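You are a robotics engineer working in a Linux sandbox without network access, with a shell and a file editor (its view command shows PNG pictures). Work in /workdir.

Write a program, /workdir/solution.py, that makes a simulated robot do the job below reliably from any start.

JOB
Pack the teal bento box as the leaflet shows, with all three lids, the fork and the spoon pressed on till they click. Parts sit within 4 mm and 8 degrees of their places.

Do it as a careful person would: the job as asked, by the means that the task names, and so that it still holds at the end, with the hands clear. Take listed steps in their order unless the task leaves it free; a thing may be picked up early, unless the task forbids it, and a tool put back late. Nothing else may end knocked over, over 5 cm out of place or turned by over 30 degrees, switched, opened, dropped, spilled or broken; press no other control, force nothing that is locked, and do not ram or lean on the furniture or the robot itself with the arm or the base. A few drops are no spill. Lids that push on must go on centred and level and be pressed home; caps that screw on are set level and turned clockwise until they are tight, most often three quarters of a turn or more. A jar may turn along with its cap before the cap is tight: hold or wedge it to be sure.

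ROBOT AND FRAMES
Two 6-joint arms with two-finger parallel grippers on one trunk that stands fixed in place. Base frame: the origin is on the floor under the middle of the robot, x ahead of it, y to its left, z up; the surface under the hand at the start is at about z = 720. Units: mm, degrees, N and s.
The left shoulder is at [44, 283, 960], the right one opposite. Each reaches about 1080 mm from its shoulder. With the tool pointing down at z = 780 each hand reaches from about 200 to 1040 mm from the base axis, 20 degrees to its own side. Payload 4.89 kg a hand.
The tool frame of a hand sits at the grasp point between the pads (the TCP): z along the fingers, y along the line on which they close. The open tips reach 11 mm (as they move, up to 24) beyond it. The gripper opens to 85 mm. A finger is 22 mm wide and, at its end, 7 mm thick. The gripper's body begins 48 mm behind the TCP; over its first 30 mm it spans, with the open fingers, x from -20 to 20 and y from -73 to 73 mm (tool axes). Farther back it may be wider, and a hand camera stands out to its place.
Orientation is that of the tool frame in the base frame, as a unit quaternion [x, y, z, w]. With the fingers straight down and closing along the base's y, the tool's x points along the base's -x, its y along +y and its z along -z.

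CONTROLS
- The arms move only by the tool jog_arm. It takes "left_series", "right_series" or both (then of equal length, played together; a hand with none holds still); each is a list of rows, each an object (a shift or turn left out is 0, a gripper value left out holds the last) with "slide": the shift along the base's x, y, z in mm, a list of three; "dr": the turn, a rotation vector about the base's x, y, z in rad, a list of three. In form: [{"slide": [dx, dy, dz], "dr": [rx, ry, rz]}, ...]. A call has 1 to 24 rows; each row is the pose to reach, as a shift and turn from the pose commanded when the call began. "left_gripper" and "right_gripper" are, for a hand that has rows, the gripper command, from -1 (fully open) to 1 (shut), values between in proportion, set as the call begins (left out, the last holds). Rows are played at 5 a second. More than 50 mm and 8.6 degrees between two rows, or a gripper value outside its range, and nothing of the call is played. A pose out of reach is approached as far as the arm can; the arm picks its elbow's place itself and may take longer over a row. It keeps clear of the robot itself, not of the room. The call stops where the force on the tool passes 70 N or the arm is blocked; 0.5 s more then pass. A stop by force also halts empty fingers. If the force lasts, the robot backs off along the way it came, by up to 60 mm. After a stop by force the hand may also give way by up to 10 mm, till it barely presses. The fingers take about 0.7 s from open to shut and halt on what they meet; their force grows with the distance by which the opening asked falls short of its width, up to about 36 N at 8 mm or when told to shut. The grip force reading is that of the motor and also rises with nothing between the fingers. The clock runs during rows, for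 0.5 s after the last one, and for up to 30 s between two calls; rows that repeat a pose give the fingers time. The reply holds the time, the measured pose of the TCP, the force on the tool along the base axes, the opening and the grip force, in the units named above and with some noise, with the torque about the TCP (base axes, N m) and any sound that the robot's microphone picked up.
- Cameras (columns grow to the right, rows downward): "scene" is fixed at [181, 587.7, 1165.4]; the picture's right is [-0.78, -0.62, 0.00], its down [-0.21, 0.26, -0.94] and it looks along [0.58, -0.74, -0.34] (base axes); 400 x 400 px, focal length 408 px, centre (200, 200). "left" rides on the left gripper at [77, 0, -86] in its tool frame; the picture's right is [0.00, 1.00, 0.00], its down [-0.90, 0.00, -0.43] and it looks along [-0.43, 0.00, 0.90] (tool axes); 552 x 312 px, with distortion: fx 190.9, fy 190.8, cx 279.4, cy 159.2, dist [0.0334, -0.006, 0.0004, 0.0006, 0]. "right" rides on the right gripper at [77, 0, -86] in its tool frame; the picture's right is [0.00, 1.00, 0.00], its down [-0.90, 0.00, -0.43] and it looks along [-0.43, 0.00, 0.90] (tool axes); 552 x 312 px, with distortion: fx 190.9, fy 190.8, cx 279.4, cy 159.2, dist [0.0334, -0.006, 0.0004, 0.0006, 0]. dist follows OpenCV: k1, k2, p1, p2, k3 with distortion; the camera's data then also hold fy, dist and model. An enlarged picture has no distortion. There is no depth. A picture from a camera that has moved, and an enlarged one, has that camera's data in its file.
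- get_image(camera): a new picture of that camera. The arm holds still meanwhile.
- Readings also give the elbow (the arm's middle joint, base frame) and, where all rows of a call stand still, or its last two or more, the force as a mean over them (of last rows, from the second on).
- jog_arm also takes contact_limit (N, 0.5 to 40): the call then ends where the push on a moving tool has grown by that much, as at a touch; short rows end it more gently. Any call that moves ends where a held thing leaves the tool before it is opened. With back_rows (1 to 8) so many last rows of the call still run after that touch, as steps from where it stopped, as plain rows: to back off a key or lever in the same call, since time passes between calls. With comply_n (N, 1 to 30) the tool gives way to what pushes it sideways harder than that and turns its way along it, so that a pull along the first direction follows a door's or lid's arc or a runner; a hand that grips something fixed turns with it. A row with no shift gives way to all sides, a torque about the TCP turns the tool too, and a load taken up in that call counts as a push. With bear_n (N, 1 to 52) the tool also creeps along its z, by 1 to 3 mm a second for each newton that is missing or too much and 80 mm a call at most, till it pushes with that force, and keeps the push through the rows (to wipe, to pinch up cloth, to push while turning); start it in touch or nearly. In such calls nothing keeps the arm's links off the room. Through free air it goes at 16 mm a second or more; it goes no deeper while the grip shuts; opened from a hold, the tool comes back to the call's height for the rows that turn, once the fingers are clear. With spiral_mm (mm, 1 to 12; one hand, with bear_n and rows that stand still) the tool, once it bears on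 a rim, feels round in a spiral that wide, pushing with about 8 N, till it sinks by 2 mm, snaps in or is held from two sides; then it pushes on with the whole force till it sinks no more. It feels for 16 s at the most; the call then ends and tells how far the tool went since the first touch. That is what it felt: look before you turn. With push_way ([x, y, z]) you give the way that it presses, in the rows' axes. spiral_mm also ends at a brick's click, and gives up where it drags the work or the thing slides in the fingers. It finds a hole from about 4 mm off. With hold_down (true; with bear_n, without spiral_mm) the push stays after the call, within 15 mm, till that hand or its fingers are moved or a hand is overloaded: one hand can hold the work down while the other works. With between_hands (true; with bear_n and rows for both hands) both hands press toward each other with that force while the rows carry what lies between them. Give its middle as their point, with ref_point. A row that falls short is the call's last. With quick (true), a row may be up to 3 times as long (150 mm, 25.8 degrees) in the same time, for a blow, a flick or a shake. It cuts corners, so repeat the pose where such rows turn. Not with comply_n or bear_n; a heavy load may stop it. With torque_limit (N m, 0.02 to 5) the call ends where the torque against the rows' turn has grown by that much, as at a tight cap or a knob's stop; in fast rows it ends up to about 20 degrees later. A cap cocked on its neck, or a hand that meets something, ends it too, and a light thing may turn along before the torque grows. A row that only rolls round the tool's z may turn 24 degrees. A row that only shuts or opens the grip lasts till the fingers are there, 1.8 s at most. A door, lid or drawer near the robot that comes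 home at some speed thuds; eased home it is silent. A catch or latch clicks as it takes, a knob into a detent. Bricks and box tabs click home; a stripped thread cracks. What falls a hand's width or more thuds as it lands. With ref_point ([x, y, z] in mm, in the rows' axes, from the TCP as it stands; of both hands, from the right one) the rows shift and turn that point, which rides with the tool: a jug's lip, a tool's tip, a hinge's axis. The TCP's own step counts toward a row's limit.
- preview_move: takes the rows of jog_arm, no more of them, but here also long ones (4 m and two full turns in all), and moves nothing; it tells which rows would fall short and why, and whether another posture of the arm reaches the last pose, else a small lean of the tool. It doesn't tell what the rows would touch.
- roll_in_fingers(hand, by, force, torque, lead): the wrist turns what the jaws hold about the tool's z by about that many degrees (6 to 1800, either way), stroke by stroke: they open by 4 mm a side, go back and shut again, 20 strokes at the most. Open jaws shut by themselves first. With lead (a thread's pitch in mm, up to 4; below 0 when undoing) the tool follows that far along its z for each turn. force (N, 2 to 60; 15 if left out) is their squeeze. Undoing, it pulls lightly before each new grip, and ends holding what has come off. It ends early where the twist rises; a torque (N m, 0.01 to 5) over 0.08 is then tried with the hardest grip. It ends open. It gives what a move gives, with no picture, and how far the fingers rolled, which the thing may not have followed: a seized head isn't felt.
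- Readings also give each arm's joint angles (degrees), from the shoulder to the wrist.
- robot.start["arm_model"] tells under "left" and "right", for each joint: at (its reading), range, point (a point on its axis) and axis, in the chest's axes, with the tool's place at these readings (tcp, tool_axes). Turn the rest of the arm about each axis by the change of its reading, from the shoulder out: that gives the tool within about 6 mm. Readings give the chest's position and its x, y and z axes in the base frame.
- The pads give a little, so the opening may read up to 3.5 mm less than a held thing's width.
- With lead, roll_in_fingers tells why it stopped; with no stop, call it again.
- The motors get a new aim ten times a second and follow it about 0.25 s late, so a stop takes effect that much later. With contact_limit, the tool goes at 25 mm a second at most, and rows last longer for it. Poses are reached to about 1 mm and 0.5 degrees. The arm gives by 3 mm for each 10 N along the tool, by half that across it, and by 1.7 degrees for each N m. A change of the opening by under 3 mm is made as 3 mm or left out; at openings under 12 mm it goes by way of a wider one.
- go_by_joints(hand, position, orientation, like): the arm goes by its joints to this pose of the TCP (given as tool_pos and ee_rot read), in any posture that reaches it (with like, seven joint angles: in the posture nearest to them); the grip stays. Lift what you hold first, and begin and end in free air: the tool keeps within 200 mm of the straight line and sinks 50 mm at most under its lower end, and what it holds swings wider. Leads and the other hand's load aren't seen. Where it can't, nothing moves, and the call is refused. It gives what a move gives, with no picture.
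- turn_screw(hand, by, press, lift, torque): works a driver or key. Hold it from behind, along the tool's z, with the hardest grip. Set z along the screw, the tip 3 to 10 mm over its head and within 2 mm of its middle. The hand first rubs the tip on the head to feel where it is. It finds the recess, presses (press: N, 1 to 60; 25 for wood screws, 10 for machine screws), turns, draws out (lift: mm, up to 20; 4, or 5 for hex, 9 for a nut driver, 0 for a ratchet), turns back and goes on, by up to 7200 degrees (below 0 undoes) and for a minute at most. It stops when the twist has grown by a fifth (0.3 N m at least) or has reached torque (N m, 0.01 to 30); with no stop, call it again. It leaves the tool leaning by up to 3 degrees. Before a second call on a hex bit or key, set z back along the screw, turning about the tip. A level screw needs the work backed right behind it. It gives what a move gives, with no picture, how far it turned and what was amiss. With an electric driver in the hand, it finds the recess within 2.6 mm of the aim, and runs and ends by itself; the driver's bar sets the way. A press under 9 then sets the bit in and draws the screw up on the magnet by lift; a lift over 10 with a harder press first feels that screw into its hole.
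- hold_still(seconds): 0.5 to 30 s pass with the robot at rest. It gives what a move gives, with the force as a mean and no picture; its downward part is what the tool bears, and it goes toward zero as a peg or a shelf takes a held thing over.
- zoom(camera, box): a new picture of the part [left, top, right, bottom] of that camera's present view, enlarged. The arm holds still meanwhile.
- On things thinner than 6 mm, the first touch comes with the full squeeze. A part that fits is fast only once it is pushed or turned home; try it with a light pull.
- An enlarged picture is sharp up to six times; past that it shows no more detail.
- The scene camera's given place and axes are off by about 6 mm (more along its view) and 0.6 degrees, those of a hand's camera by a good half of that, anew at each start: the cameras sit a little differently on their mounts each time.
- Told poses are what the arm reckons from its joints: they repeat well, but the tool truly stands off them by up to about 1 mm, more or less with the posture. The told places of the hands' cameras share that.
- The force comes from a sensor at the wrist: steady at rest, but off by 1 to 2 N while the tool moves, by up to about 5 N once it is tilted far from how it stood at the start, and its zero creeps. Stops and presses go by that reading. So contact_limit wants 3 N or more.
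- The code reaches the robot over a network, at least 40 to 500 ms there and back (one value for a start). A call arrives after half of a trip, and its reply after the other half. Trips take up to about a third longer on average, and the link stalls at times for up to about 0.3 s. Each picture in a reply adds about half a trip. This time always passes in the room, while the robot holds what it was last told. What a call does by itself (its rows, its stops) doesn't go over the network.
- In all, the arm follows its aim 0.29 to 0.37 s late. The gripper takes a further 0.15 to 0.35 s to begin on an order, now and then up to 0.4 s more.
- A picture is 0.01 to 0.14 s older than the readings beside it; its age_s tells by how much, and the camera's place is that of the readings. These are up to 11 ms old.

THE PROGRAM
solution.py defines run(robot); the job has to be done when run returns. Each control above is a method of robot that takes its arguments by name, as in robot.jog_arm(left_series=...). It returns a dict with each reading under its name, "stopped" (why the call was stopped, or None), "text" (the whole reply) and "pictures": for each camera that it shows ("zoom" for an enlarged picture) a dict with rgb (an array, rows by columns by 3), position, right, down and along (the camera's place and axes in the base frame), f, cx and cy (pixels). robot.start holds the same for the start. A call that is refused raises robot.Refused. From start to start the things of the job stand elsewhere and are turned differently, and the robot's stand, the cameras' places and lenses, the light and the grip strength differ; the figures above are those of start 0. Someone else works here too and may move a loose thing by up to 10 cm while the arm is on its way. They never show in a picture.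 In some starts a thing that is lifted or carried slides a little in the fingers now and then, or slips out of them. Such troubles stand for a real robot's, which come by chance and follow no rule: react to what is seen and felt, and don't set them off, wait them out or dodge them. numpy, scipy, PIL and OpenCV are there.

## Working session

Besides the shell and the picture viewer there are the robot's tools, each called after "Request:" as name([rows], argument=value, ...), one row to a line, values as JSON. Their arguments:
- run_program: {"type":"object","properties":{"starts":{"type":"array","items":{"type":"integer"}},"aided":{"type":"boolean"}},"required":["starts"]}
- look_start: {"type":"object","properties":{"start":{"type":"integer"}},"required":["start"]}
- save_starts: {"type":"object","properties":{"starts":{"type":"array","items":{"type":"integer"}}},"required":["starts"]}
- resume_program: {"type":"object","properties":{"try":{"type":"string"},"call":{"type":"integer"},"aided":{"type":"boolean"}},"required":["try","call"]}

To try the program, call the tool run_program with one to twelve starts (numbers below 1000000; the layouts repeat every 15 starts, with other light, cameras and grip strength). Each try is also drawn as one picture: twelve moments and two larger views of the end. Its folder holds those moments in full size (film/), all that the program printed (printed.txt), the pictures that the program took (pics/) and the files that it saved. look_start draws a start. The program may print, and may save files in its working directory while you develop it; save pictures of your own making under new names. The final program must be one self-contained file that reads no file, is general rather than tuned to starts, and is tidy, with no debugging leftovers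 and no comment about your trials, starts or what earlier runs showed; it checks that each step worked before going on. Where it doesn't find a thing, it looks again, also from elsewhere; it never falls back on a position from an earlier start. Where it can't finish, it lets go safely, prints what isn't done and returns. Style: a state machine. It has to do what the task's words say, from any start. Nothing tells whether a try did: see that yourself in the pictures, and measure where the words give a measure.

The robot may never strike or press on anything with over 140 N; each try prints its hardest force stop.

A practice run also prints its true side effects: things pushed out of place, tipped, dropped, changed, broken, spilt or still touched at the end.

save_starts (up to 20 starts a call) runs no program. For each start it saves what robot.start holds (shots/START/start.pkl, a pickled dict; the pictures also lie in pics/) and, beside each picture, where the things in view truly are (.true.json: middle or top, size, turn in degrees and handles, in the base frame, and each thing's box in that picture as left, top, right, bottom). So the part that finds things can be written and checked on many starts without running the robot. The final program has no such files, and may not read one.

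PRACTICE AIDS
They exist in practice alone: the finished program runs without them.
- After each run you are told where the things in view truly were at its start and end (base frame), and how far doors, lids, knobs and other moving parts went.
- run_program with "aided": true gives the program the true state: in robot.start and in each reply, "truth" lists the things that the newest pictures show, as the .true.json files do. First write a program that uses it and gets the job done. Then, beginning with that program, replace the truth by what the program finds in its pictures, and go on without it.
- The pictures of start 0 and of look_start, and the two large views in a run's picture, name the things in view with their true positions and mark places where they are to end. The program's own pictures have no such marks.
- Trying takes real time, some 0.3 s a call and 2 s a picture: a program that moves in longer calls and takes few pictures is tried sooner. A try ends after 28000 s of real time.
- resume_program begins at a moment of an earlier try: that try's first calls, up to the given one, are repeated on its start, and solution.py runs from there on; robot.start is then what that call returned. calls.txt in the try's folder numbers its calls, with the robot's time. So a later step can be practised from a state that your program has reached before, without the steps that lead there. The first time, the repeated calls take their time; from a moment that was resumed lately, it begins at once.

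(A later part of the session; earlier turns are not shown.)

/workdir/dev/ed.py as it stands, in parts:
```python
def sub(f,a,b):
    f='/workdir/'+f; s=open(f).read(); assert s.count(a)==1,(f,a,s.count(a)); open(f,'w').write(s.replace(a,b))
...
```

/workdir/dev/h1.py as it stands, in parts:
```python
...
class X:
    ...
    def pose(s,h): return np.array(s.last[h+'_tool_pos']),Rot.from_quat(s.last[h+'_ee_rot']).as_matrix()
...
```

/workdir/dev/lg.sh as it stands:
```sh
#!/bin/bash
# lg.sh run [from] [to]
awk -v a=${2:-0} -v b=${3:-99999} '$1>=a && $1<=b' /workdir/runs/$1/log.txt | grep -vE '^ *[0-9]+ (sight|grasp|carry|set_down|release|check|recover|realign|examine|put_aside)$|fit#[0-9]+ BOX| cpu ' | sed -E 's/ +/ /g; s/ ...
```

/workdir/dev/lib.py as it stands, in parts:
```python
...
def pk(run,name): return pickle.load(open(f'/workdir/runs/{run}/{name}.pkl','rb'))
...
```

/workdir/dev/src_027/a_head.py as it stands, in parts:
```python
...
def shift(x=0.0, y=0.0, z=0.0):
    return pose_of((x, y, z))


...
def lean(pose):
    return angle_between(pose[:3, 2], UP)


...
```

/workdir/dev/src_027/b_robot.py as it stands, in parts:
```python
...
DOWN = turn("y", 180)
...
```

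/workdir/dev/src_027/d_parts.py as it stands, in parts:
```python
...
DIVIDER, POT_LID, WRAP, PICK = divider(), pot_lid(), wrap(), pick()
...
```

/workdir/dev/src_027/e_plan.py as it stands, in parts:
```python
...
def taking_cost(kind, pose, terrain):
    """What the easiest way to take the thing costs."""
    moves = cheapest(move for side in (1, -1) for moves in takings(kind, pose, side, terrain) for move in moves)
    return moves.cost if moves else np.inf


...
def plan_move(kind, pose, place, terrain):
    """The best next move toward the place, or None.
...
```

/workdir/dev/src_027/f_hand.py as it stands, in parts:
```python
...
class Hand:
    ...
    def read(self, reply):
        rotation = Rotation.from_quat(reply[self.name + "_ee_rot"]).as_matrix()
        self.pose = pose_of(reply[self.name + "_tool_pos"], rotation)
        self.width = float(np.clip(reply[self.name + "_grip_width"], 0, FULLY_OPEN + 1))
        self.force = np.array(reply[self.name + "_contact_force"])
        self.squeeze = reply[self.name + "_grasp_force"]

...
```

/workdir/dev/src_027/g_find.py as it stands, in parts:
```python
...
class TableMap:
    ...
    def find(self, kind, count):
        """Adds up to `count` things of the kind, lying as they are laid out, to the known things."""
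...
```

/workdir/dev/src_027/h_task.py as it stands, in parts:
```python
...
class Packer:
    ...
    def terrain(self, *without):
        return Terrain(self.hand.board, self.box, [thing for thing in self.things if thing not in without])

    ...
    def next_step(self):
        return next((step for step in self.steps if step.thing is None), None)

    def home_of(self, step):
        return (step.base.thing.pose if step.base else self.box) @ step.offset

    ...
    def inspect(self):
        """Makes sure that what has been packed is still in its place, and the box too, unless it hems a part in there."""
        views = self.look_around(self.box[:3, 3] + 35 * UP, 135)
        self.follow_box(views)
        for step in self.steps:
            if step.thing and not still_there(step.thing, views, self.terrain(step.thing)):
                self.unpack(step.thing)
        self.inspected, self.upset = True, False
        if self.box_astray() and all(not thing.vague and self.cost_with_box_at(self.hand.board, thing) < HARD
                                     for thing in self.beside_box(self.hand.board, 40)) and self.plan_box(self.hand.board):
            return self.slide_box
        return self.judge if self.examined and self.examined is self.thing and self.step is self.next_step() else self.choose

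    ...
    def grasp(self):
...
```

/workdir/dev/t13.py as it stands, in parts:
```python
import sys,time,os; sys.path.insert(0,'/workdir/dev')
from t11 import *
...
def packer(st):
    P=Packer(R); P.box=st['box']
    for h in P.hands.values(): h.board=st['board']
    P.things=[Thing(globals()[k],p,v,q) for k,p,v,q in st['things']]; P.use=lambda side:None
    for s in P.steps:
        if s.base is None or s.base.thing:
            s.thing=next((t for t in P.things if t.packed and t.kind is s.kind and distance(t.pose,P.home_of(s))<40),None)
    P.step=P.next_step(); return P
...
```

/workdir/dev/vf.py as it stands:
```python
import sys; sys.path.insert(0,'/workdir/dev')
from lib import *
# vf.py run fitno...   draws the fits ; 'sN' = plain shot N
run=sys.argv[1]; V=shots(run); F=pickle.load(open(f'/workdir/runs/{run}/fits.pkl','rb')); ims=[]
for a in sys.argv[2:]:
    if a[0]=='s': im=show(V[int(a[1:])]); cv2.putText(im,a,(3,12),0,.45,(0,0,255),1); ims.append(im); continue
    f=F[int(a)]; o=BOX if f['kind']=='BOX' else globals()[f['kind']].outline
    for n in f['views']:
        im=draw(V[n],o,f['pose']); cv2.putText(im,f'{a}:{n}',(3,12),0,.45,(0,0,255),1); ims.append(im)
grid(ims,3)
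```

View /tmp/m.png

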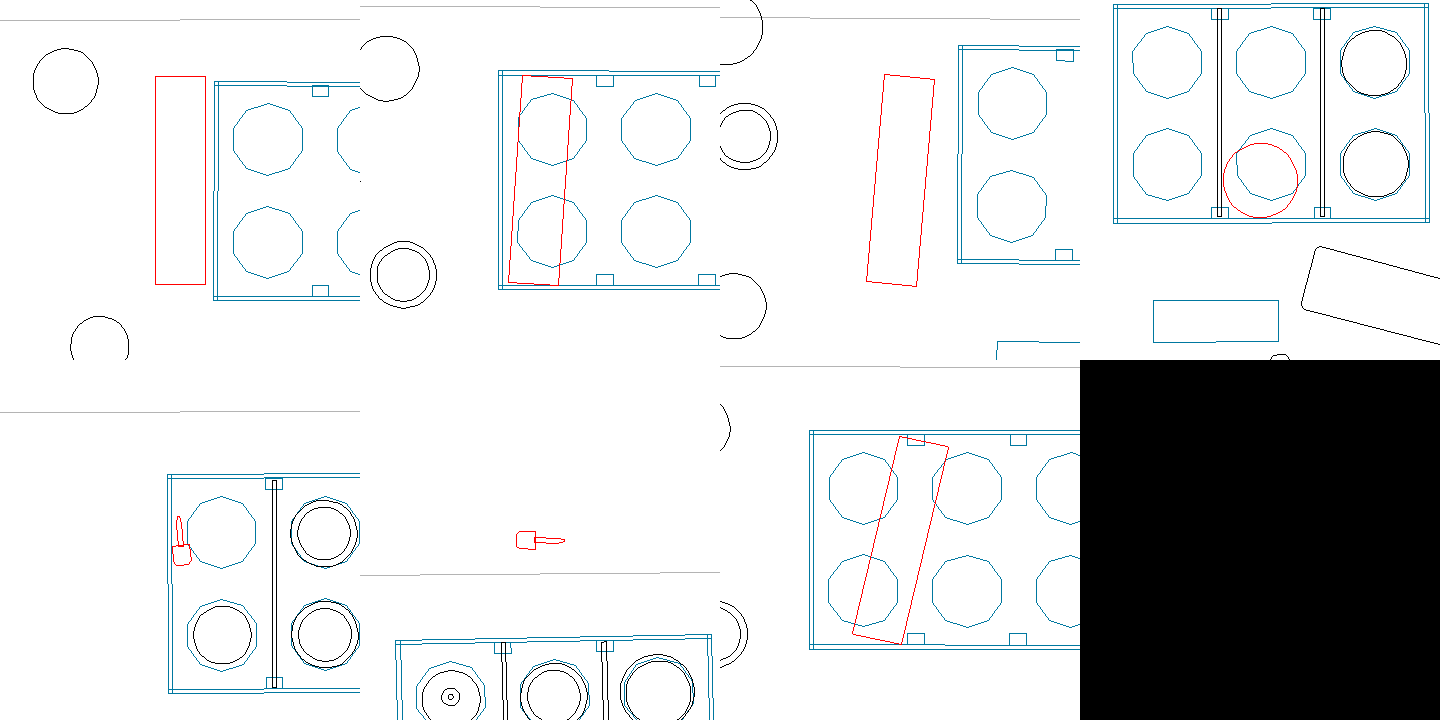

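```bash
cd /workdir && python - <<'E'
import sys; sys.path.insert(0,'/workdir/dev')
from ed import *
sub('src/h_task.py',"""        return self.judge if self.examined and self.examined is self.thing and self.step is self.next_step() else self.choose""",
"""        pending = self.step and self.step is self.next_step() and self.examined and self.examined is self.thing
        return self.judge if pending else self.choose""")
E
W=170 dev/lg.sh 027_start207 83 97; W=170 dev/lg.sh 027_start207 135 141;  W=170 dev/lg.sh 027_start207 176 182; grep -E "search#" runs/027_start207/log.txt; grep -h -A8 "PASS" runs/02[5-7]_*/log.txt | grep -E "PASS|cl6|'contact_limit': 6|!!|  [lr] \{\}" | cut -c1-150 | head -50
```

```text
 83 search#0 [29, 30, 31, 32] m 0.97 fit#10
 83 examined divider judge [796.2 18.6 752.2] lean 83 TRUE green box divider [796.0, 18.0, 752.0] 95 10.0
 83 judged divider [85.1 1.1 85.7] False -> choose
 83 inspect
 91 box [-0. -0. -0.] rot [0. -0. -0.]
 91 undone ['right divider', 'left divider', 'pepper pot']
 91 judged divider [85.1 1.1 85.7] False -> choose
 91 ===== right divider try 3 L cost 12.2 PASS w3 w 36 room 14.0 tilt 8 44 [796.2 18.6 752.2]
 94 l cl6 [789.4 16.8 774.9] F [0.1 0.5 1.] w 55.3 0.1 
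 95 l [789.2 16.5 776.8] F [-0.6 -0.1 3.9] w 26.8 1.4 
 96 l [789.2 16.4 775.] F [-0.2 0.2 0.4] w 40.9 0.1 
 96 !! Blocked('the fingers did not get hold of the divider')
 135 box [-0. -0. -0.] rot [0. -0. -0.]
 135 undone ['right divider', 'left divider', 'pepper pot']
 135 judged divider [90. 1.3 85.7] False -> choose
 135 make_room
 135 ===== right divider try 5 L cost 12.2 PASS w3 w 36 room 14.0 tilt 8 44 [796.9 23.5 752.4]
 135 -> grasp divider
 138 l cl6 [790.1 21.5 775.5] F [0. 0.2 0.1] w 55.3 0.0 
 139 l [789.9 21.1 777.1] F [-0.9 -0.3 3.8] w 26.5 1.3 
 140 l [789.9 21.1 775.2] F [0. 0. 0.3] w 41.2 0.0 
 140 !! Blocked('the fingers did not get hold of the divider')
 176 box [-0. -0. -0.] rot [0. -0. -0.]
 176 undone ['right divider', 'left divider', 'pepper pot']
 176 judged divider [94.9 1.8 87.6] False -> choose
 176 make_room
 176 ===== right divider try 7 L cost 12.2 PASS w3 w 36 room 14.0 tilt 6 44 [796.9 28.4 752.9]
 176 -> grasp divider
 179 l cl6 [789.9 27.8 775.2] F [-0.1 0.1 -0.2] w 54.7 0.1 
 180 l [790. 28. 775.9] F [-0.3 0.2 1.1] w 25.9 0.4 
 181 l [789.8 27.9 775.4] F [-0.2 0.3 -0.2] w 41.2 0.1 
 181 !! Blocked('the fingers did not get hold of the divider')
  83      search#0 [29, 30, 31, 32] m 0.97 fit#10
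 127      search#1 [45, 46, 47, 48] m 0.98 fit#49
 168      search#2 [61, 62, 63, 64] m 0.98 fit#61
 210      search#3 [77, 78, 79, 80] m 0.93 fit#103
 232      search#4 [85, 86, 87, 88] m 0.96 fit#122
 266      search#5 [101, 102, 103, 104] None
 293      search#6 [113, 114, 115, 116] m 0.94 fit#157
 413 ===== front wrap try 3 L cost 14.4  PASS w42s w 42 room 8.1 tilt 8 41 [840.7  52.9 749.7]
 415      l {'contact_limit': 6} [841.1  56.3 763.3] F [ 0.7 -1.3 -1.3] w 55.2 0.1 
 416      l {} [841.1  56.3 763.4] F [ 0.8 -1.3 -1.3] w 39.9 1.9 
 424      r {'contact_limit': 6} [755.6  49.5 801.1] F [ 1.2  0.7 -0.2] w 58.5 0.0 
 117 ===== right divider try 4 L cost 12.4  PASS w3 w 36 room 11.4 tilt 3 44 [821.3  38.1 761.6]
 120      l {'contact_limit': 6} [785.8  35.8 773.9] F [-0.2  0.2  0.2] w 52.7 0.0 
 121      l {} [785.8  35.9 774. ] F [-0.8  0.   1.4] w 36.0 25.1 
 130      r {'contact_limit': 6} [640.1 -16.5 805.5] F [ 1.5  1.6 -1.4] w 18.7 0.0 
 339 ===== carrot cup try 5 L cost 43.7  PASS w48s w 36 room 0.4 tilt 35 41 [842.4 -18.8 758.8]
 341      l {'contact_limit': 6} [834.7 -15.  796.9] F [ 0.3 -1.5  1.4] w 41.2 0.3 stopped in row 9 : 
 341   !! Blocked('the fingers met something on their way down')
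 378 ===== carrot cup try 7 L cost 31.9  PASS w48s w 36 room 1.2 tilt 43 41 [841.9 -18.5 758.9]
 380      l {'contact_limit': 6} [834.5 -14.6 797.9] F [ 1.  -1.4  0.7] w 41.9 0.1 stopped in row 8 : 
 380   !! Blocked('the fingers met something on their way down')
 420 ===== carrot cup try 9 L cost 31.0  PASS w48s w 36 room 1.1 tilt 36 41 [842.1 -18.5 758.9]
 422      l {'contact_limit': 6} [834.8 -15.2 798. ] F [ 1.2 -0.7  0.8] w 41.9 0.1 stopped in row 8 : 
 422   !! Blocked('the fingers met something on their way down')
  91 ===== right divider try 3 L cost 14.6  PASS w3 w 36 room 4.9 tilt 8 44 [797.4  43.3 738.4]
  94      l {'contact_limit': 6} [826.6  42.3 760.7] F [-0.5  0.   1. ] w 46.1 0.1 
  95      l {} [826.6  42.3 760.7] F [-0.3  0.3  1. ] w 36.0 25.9 
 102      r {} [642.4  18.9 826.1] F [ 1.8  2.  -1.1] w 18.7 0.0 
 103      r {'contact_limit': 6} [643.7  39.9 804.9] F [ 1.9  1.9 -1.9] w 18.7 0.1 
  92 ===== right divider try 3 L cost 11.3  PASS w3 w 36 room 14.0 tilt 2 44 [817.   70.7 761. ]
  94      l {} [782.   69.7 818.4] F [ 0.  -0.1  0. ] w 55.3 0.1 
  95      l {'contact_limit': 6} [781.9  69.7 774.4] F [-0.1 -0.1  0.3] w 55.3 0.1 
  96      l {} [781.9  69.7 774.7] F [-0.1  0.3  1.1] w 35.5 34.1 
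  98      l {} [640.4  75.9 823.7] F [-1.9  1.2 -1.5] w 26.4 0.0 stopped in row 12 : the held thing left the tool
  98   !! Blocked('stopped in row 12 (left hand): the held thing left the tool; the commanded pose is now the measured one')
 304 ===== left divider try 12 L cost 13.3  PASS w3 w 36 room 14.0 tilt 16 44 [859.  118.8 730.5]
 306      l {'contact_limit': 6} [889.1 113.1 754.5] F [0.4 0.9 1.4] w 54.7 0.1 
 307      l {} [888.8 113.  754.6] F [0.8 1.1 2.2] w 35.6 34.6 
 314      r {} [732.8 -90.4 826.5] F [1.8 1.6 0. ] w 19.2 0.1 
 903 ===== spoon try 3 L cost 25.0  PASS w13 w 13 room 6.7 tilt 48 58 [ 727.3 -357.1  739.7]
 906      l {'contact_limit': 6} [ 721.1 -361.3  761.5] F [4.2 3.9 0.2] w 24.8 0.0 
 907      l {} [ 721.1 -361.2  761.5] F [4.2 3.6 0.2] w 13.2 34.0 
 914      r {} [708.9  15.2 829.8] F [3.  1.  0.4] w 29.3 0.1 
 915      r {'contact_limit': 6} [708.1  41.3 814.4] F [2.9 0.9 0.3] w 29.3 0.0 
  91 ===== right divider try 3 L cost 12.2  PASS w3 w 36 room 14.0 tilt 8 44 [796.2  18.6 752.2]
  94      l {'contact_limit': 6} [789.4  16.8 774.9] F [0.1 0.5 1. ] w 55.3 0.1 
  95      l {} [789.2  16.5 776.8] F [-0.6 -0.1  3.9] w 26.8 1.4 
  96      l {} [789.2  16.4 775. ] F [-0.2  0.2  0.4] w 40.9 0.1 
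  96   !! Blocked('the fingers did not get hold of the divider')
 135 ===== right divider try 5 L cost 12.2  PASS w3 w 36 room 14.0 tilt 8 44 [796.9  23.5 752.4]
 138      l {'contact_limit': 6} [790.1  21.5 775.5] F [0.  0.2 0.1] w 55.3 0.0 
 139      l {} [789.9  21.1 777.1] F [-0.9 -0.3  3.8] w 26.5 1.3 
 140      l {} [789.9  21.1 775.2] F [0.  0.  0.3] w 41.2 0.0 
 140   !! Blocked('the fingers did not get hold of the divider')
 176 ===== right divider try 7 L cost 12.2  PASS w3 w 36 room 14.0 tilt 6 44 [796.9  28.4 752.9]
 179      l {'contact_limit': 6} [789.9  27.8 775.2] F [-0.1  0.1 -0.2] w 54.7 0.1 
 180      l {} [790.   28.  775.9] F [-0.3  0.2  1.1] w 25.9 0.4 
```

```bash
cd /workdir && python - <<'E'
import glob,re
n=0;carries=0
for f in sorted(glob.glob('runs/02[0-7]_start*/log.txt')):
    L=open(f).read().split('\n'); step=''; n+=1; st=''
    for i,l in enumerate(L):
        if '=====' in l: step=l.split('=====')[1].split(' try')[0]+(' S' if 'staged' in l else '')+(' PASS' if 'PASS' in l else ''); frm=l[l.rfind('['):]; carries+=1
        if re.match(r' *\d+ \w+$',l): st=l.split()[1]
        if '!!' in l and ('left the tool' in l or 'no longer' in l) and 'injected' not in l:
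            ex=next((x for x in L[i+1:] if 'examined' in x),'')
            print(f.split('/')[1].replace('start',''),step,st,frm,'|',ex[ex.find('TRUE'):][:60])
print(n,carries)
E
grep -h "staged" runs/02[5-7]_*/log.txt | grep -E "w 53.6|w 9.5" | grep -vE "tilt [0-9] |tilt [12][0-9] [0-9] " | cut -c1-140
```

```text
020_17  back wrap carry [611.8 296.8 740. ] | TRUE pinwheel wrap [665.0, 235.0, 742.0] 0 -4.0
020_18  broccoli cup carry [793.  228.6 747.2] | TRUE red food pick [762.0, -6.0, 755.0] 0 74.0
020_21  front wrap carry [ 859.9 -103.1  743.4] | TRUE pepper spread pot [936.0, -255.0, 747.0] 0 165.0
020_21  front wrap carry [ 861.9 -105.3  742.8] | TRUE pepper spread pot [936.0, -255.0, 747.0] 0 165.0
023_22  pepper pot carry [977.2  64.6 743. ] | TRUE pepper spread pot [978.0, 24.0, 743.0] 0 -112.0
023_23  broccoli cup carry [800.9 277.6 747.7] | TRUE green broccoli cup [782.0, 162.0, 747.0] 0 160.0
023_29  carrot cup carry [797.7 214.5 747.3] | TRUE yellow carrot cup [808.0, 189.0, 747.0] 0 -79.0
023_29  broccoli cup carry [797.6 309.7 746.2] | TRUE green broccoli cup [788.0, 235.0, 747.0] 0 -77.0
023_33  front wrap carry [707.7 133.5 742.2] | TRUE pinwheel wrap [728.0, 82.0, 742.0] 0 114.0
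024_152  front wrap's pick S carry [ 773.  -163.3  734.5] | TRUE red food pick [686.0, 82.0, 735.0] 88 -171.0
024_152  front wrap's pick S carry [685.5  82.5 735.4] | TRUE red food pick [679.0, 113.0, 735.0] 88 -102.0
024_39  carrot cup carry [909.2 145.9 746.4] | TRUE yellow carrot cup [916.0, 141.0, 747.0] 0 -162.0
024_39  ice pack carry [694.9 -20.2 737.3] | TRUE blue ice pack [693.0, -35.0, 738.0] 0 -99.0
024_40  big lid carry [ 942.5 -377.4  744.9] | TRUE green bento lid [943.0, -382.0, 745.0] 3 -160.0
024_40  ice pack carry [ 833.8 -208.2  738.1] | TRUE blue ice pack [837.0, -209.0, 738.0] 0 173.0
024_44  back wrap carry [703.  224.7 741.4] | TRUE pinwheel wrap [721.0, 207.0, 742.0] 0 -23.0
024_44  back wrap carry [720.2 207.2 741.8] | 
025_201  big lid carry [ 923.7 -518.8  746.1] | TRUE green bento lid [912.0, -381.0, 774.0] 12 -95.0
025_204  back wrap's pick grasp [692.9  95.2 735.4] | TRUE pinwheel wrap [933.0, 45.0, 746.0] 0 134.0
025_204  back wrap's pick carry [692.9  95.2 735.4] | TRUE red food pick [904.0, 59.0, 750.0] 180 59.0
025_206  front wrap carry [813.3 172.1 740.1] | TRUE pinwheel wrap [841.0, 53.0, 749.0] 90 -1.0
025_206  front wrap carry [757.5  63.6 741.8] | TRUE red food pick [933.0, -4.0, 755.0] 0 80.0
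025_211  right divider carry [867.6 263.  745.5] | TRUE green box divider [867.0, 265.0, 747.0] 0 -90.0
026_200  broccoli cup carry [890.   59.  752.4] | TRUE pinwheel wrap [703.0, -41.0, 742.0] 0 30.0
026_209  right divider PASS carry [817.   70.7 761. ] | TRUE green box divider [680.0, 13.0, 730.0] 90 -1.0
026_211  ice pack carry [ 674.6 -223.2  735.1] | TRUE blue ice pack [672.0, -224.0, 738.0] 0 37.0
027_204  back wrap carry [840.3 211.1 741.8] | TRUE pinwheel wrap [854.0, 183.0, 742.0] 0 -119.0
027_212  left divider PASS hand_over [796.7 127.7 729.5] | TRUE green box divider [633.0, 80.0, 737.0] 112 111.0
82 1139
 157 ===== tofu pot's lid try 1 L cost 16.4 staged  w 53.6 room 6.4 tilt 33 32 [997.7  39.  733.2]
 165 ===== tofu pot's lid try 1 L cost 16.5 staged  w 53.6 room 4.5 tilt 32 32 [998.1  38.7 732.9]
 364 ===== pepper pot's lid try 3 L cost 9.4 staged  w 53.6 room 14.0 tilt 25 52 [731.5  24.6 746.8]
 212 ===== tofu pot's lid try 1 L cost 24.2 staged  w 53.6 room 2.2 tilt 42 40 [1000.9   37.9  735.1]
```

```bash
cd /workdir && for r in 023_start29 024_start44 024_start59 025_start209 026_start209; do echo $r; grep -E "=====.*pick" runs/$r/log.txt | cut -c1-130; done; W=190 dev/lg.sh 027_start209 526 534; python - <<'E'
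import sys; sys.path.insert(0,'/workdir/dev')
from t13 import *
S=pk('027_start209','states')
for c in (510,526,566,591):
    st=[x for x in S if x['call']<=c][-1]; P=packer(st); th=[t for t in P.things if t.kind is PICK and not t.packed][0]
    T=P.terrain(th); m=plan_move(PICK,th.pose,P.home_of(P.step)@shift(z=8),T)
    print(c,th.middle,'axis',th.pose[:3,2],P.box[:3,3],'taking',taking_cost(PICK,th.pose,T),m and (m.cost,m.staged,m.room,m.width,lean(th.pose@m.grasp@DOWN)))
E
```

```text
023_start29
 372 ===== back wrap's pick try 1 L cost 16.8 staged  w 12.7 room 3.8 tilt 16 16 [565.   86.7 725.6]
 391 ===== back wrap's pick try 2 L cost 11.4   w 12.7 room 14.0 tilt 56 34 [667.8 167.9 735.3]
024_start44
 337 ===== back wrap's pick try 1 L cost 15.5   w 12.7 room 8.6 tilt 47 42 [564.9  87.9 726.6]
 356 ===== front wrap's pick try 1 L cost 26.9 staged  w 35 room 1.8 tilt 8 2 [906.1  41.2 735. ]
 374 ===== front wrap's pick try 2 L cost 11.6   w 12.7 room 14.0 tilt 56 34 [618.8 167.4 735.4]
024_start59
 279 ===== back wrap's pick try 1 L cost 12.0   w 12.7 room 7.8 tilt 54 34 [565.6  86.5 728.1]
 283 ===== back wrap's pick try 2 L cost 15.8   w 12.7 room 8.4 tilt 48 42 [565.3  85.8 726.6]
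 298 ===== front wrap's pick try 1 L cost 25.0 staged  w 35 room 2.4 tilt 8 2 [906.   39.4 736.7]
 316 ===== front wrap's pick try 2 L cost 11.6   w 12.7 room 14.0 tilt 56 34 [666.7 167.4 735.6]
025_start209
 483 ===== back wrap's pick try 1 L cost 15.1   w 12.7 room 3.2 tilt 55 34 [563.7  88.1 725.6]
 487 ===== back wrap's pick try 2 L cost 15.9   w 12.7 room 8.1 tilt 48 42 [565.2  86.7 726.4]
 532 ===== front wrap's pick try 3 L cost 26.1 staged  w 35 room 4.5 tilt 8 2 [907.6  41.6 735.4]
 547 ===== front wrap's pick try 4 L cost 11.6   w 12.7 room 14.0 tilt 56 34 [618.6 168.  735.4]
026_start209
 526 box [-26.5 25.6 -0.] rot [0. -0. -0.2]
 526 undone ["front wrap's pick", 'big lid', 'ice pack']
 528 ===== front wrap's pick try 2 R cost 28.8 staged w 3.5 room 13.9 tilt 15 17 [909.3 39.7 732.3]
 532 fit#457 measure [168, 169] m 100 100 100 100 100 *100 sh 1.00 [903.4 22.3 735.9] lean 90.0 d [-0.9 -0.6 3.2] rot [1.4 -0.4 0.5]
 534 r cl6 [905.1 28.3 759.3] F [-0.1 2.7 1.] w 20.7 0.1 
510 [908.67  42.11 731.89] axis [ 0.28  0.96 -0.02] [797.65  20.74 729.15] taking inf None
526 [908.67  42.11 731.89] axis [ 0.28  0.96 -0.02] [770.48  46.55 729.15] taking 19.973985703604896 (np.float64(28.805098460083514), True, np.float64(13.910691956931737), 3.5, 14.587656614161192)
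566 [906.98  42.25 734.72] axis [0.26 0.97 0.  ] [770.48  46.55 729.15] taking 4.2980609345663785 (np.float64(16.806582411022646), True, np.float64(10.650275465840423), 12.7, 24.000000001885365)
591 [906.98  42.25 734.72] axis [0.26 0.97 0.  ] [796.54  21.91 729.15] taking 17.82783657403116 (np.float64(25.41107933348235), True, np.float64(5.95312939831174), 35, 8.000000000815476)
```

```bash
cd /workdir && grep -E "search#|found" runs/027_start206/log.txt | tail -n 22 | cut -c1-110; python dev/vf.py 027_start206 s145 s146 s147 s148 s157 s158 s159 s160 s153
```

```text
 492   found [('pick', 826, 7, 739)]
 502      search#5 [157, 158, 159, 160] None
 521   found [('pick', 1067, -238, 797)]
 529      search#6 [169, 170, 171, 172] None
 548   found [('pick', 1062, -274, 797)]
 559      search#7 [181, 182, 183, 184] None
 578   found [('pick', 1079, -180, 824)]
 589      search#8 [193, 194, 195, 196] None
 607   found [('pick', 1073, -94, 804)]
 617      search#9 [205, 206, 207, 208] None
 636   found []
 655   found [('pick', 829, -5, 748)]
 666      search#10 [225, 226, 227, 228] None
 685   found [('pick', 1059, -308, 809)]
 693      search#11 [237, 238, 239, 240] None
 711   found [('pick', 1073, -94, 804)]
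 721      search#12 [249, 250, 251, 252] None
 740   found [('pick', 1066, -240, 797)]
 751      search#13 [261, 262, 263, 264] None
 770   found [('pick', 1062, -274, 797)]
 781      search#14 [273, 274, 275, 276] None
 800   found [('pick', 1077, -182, 824)]
```

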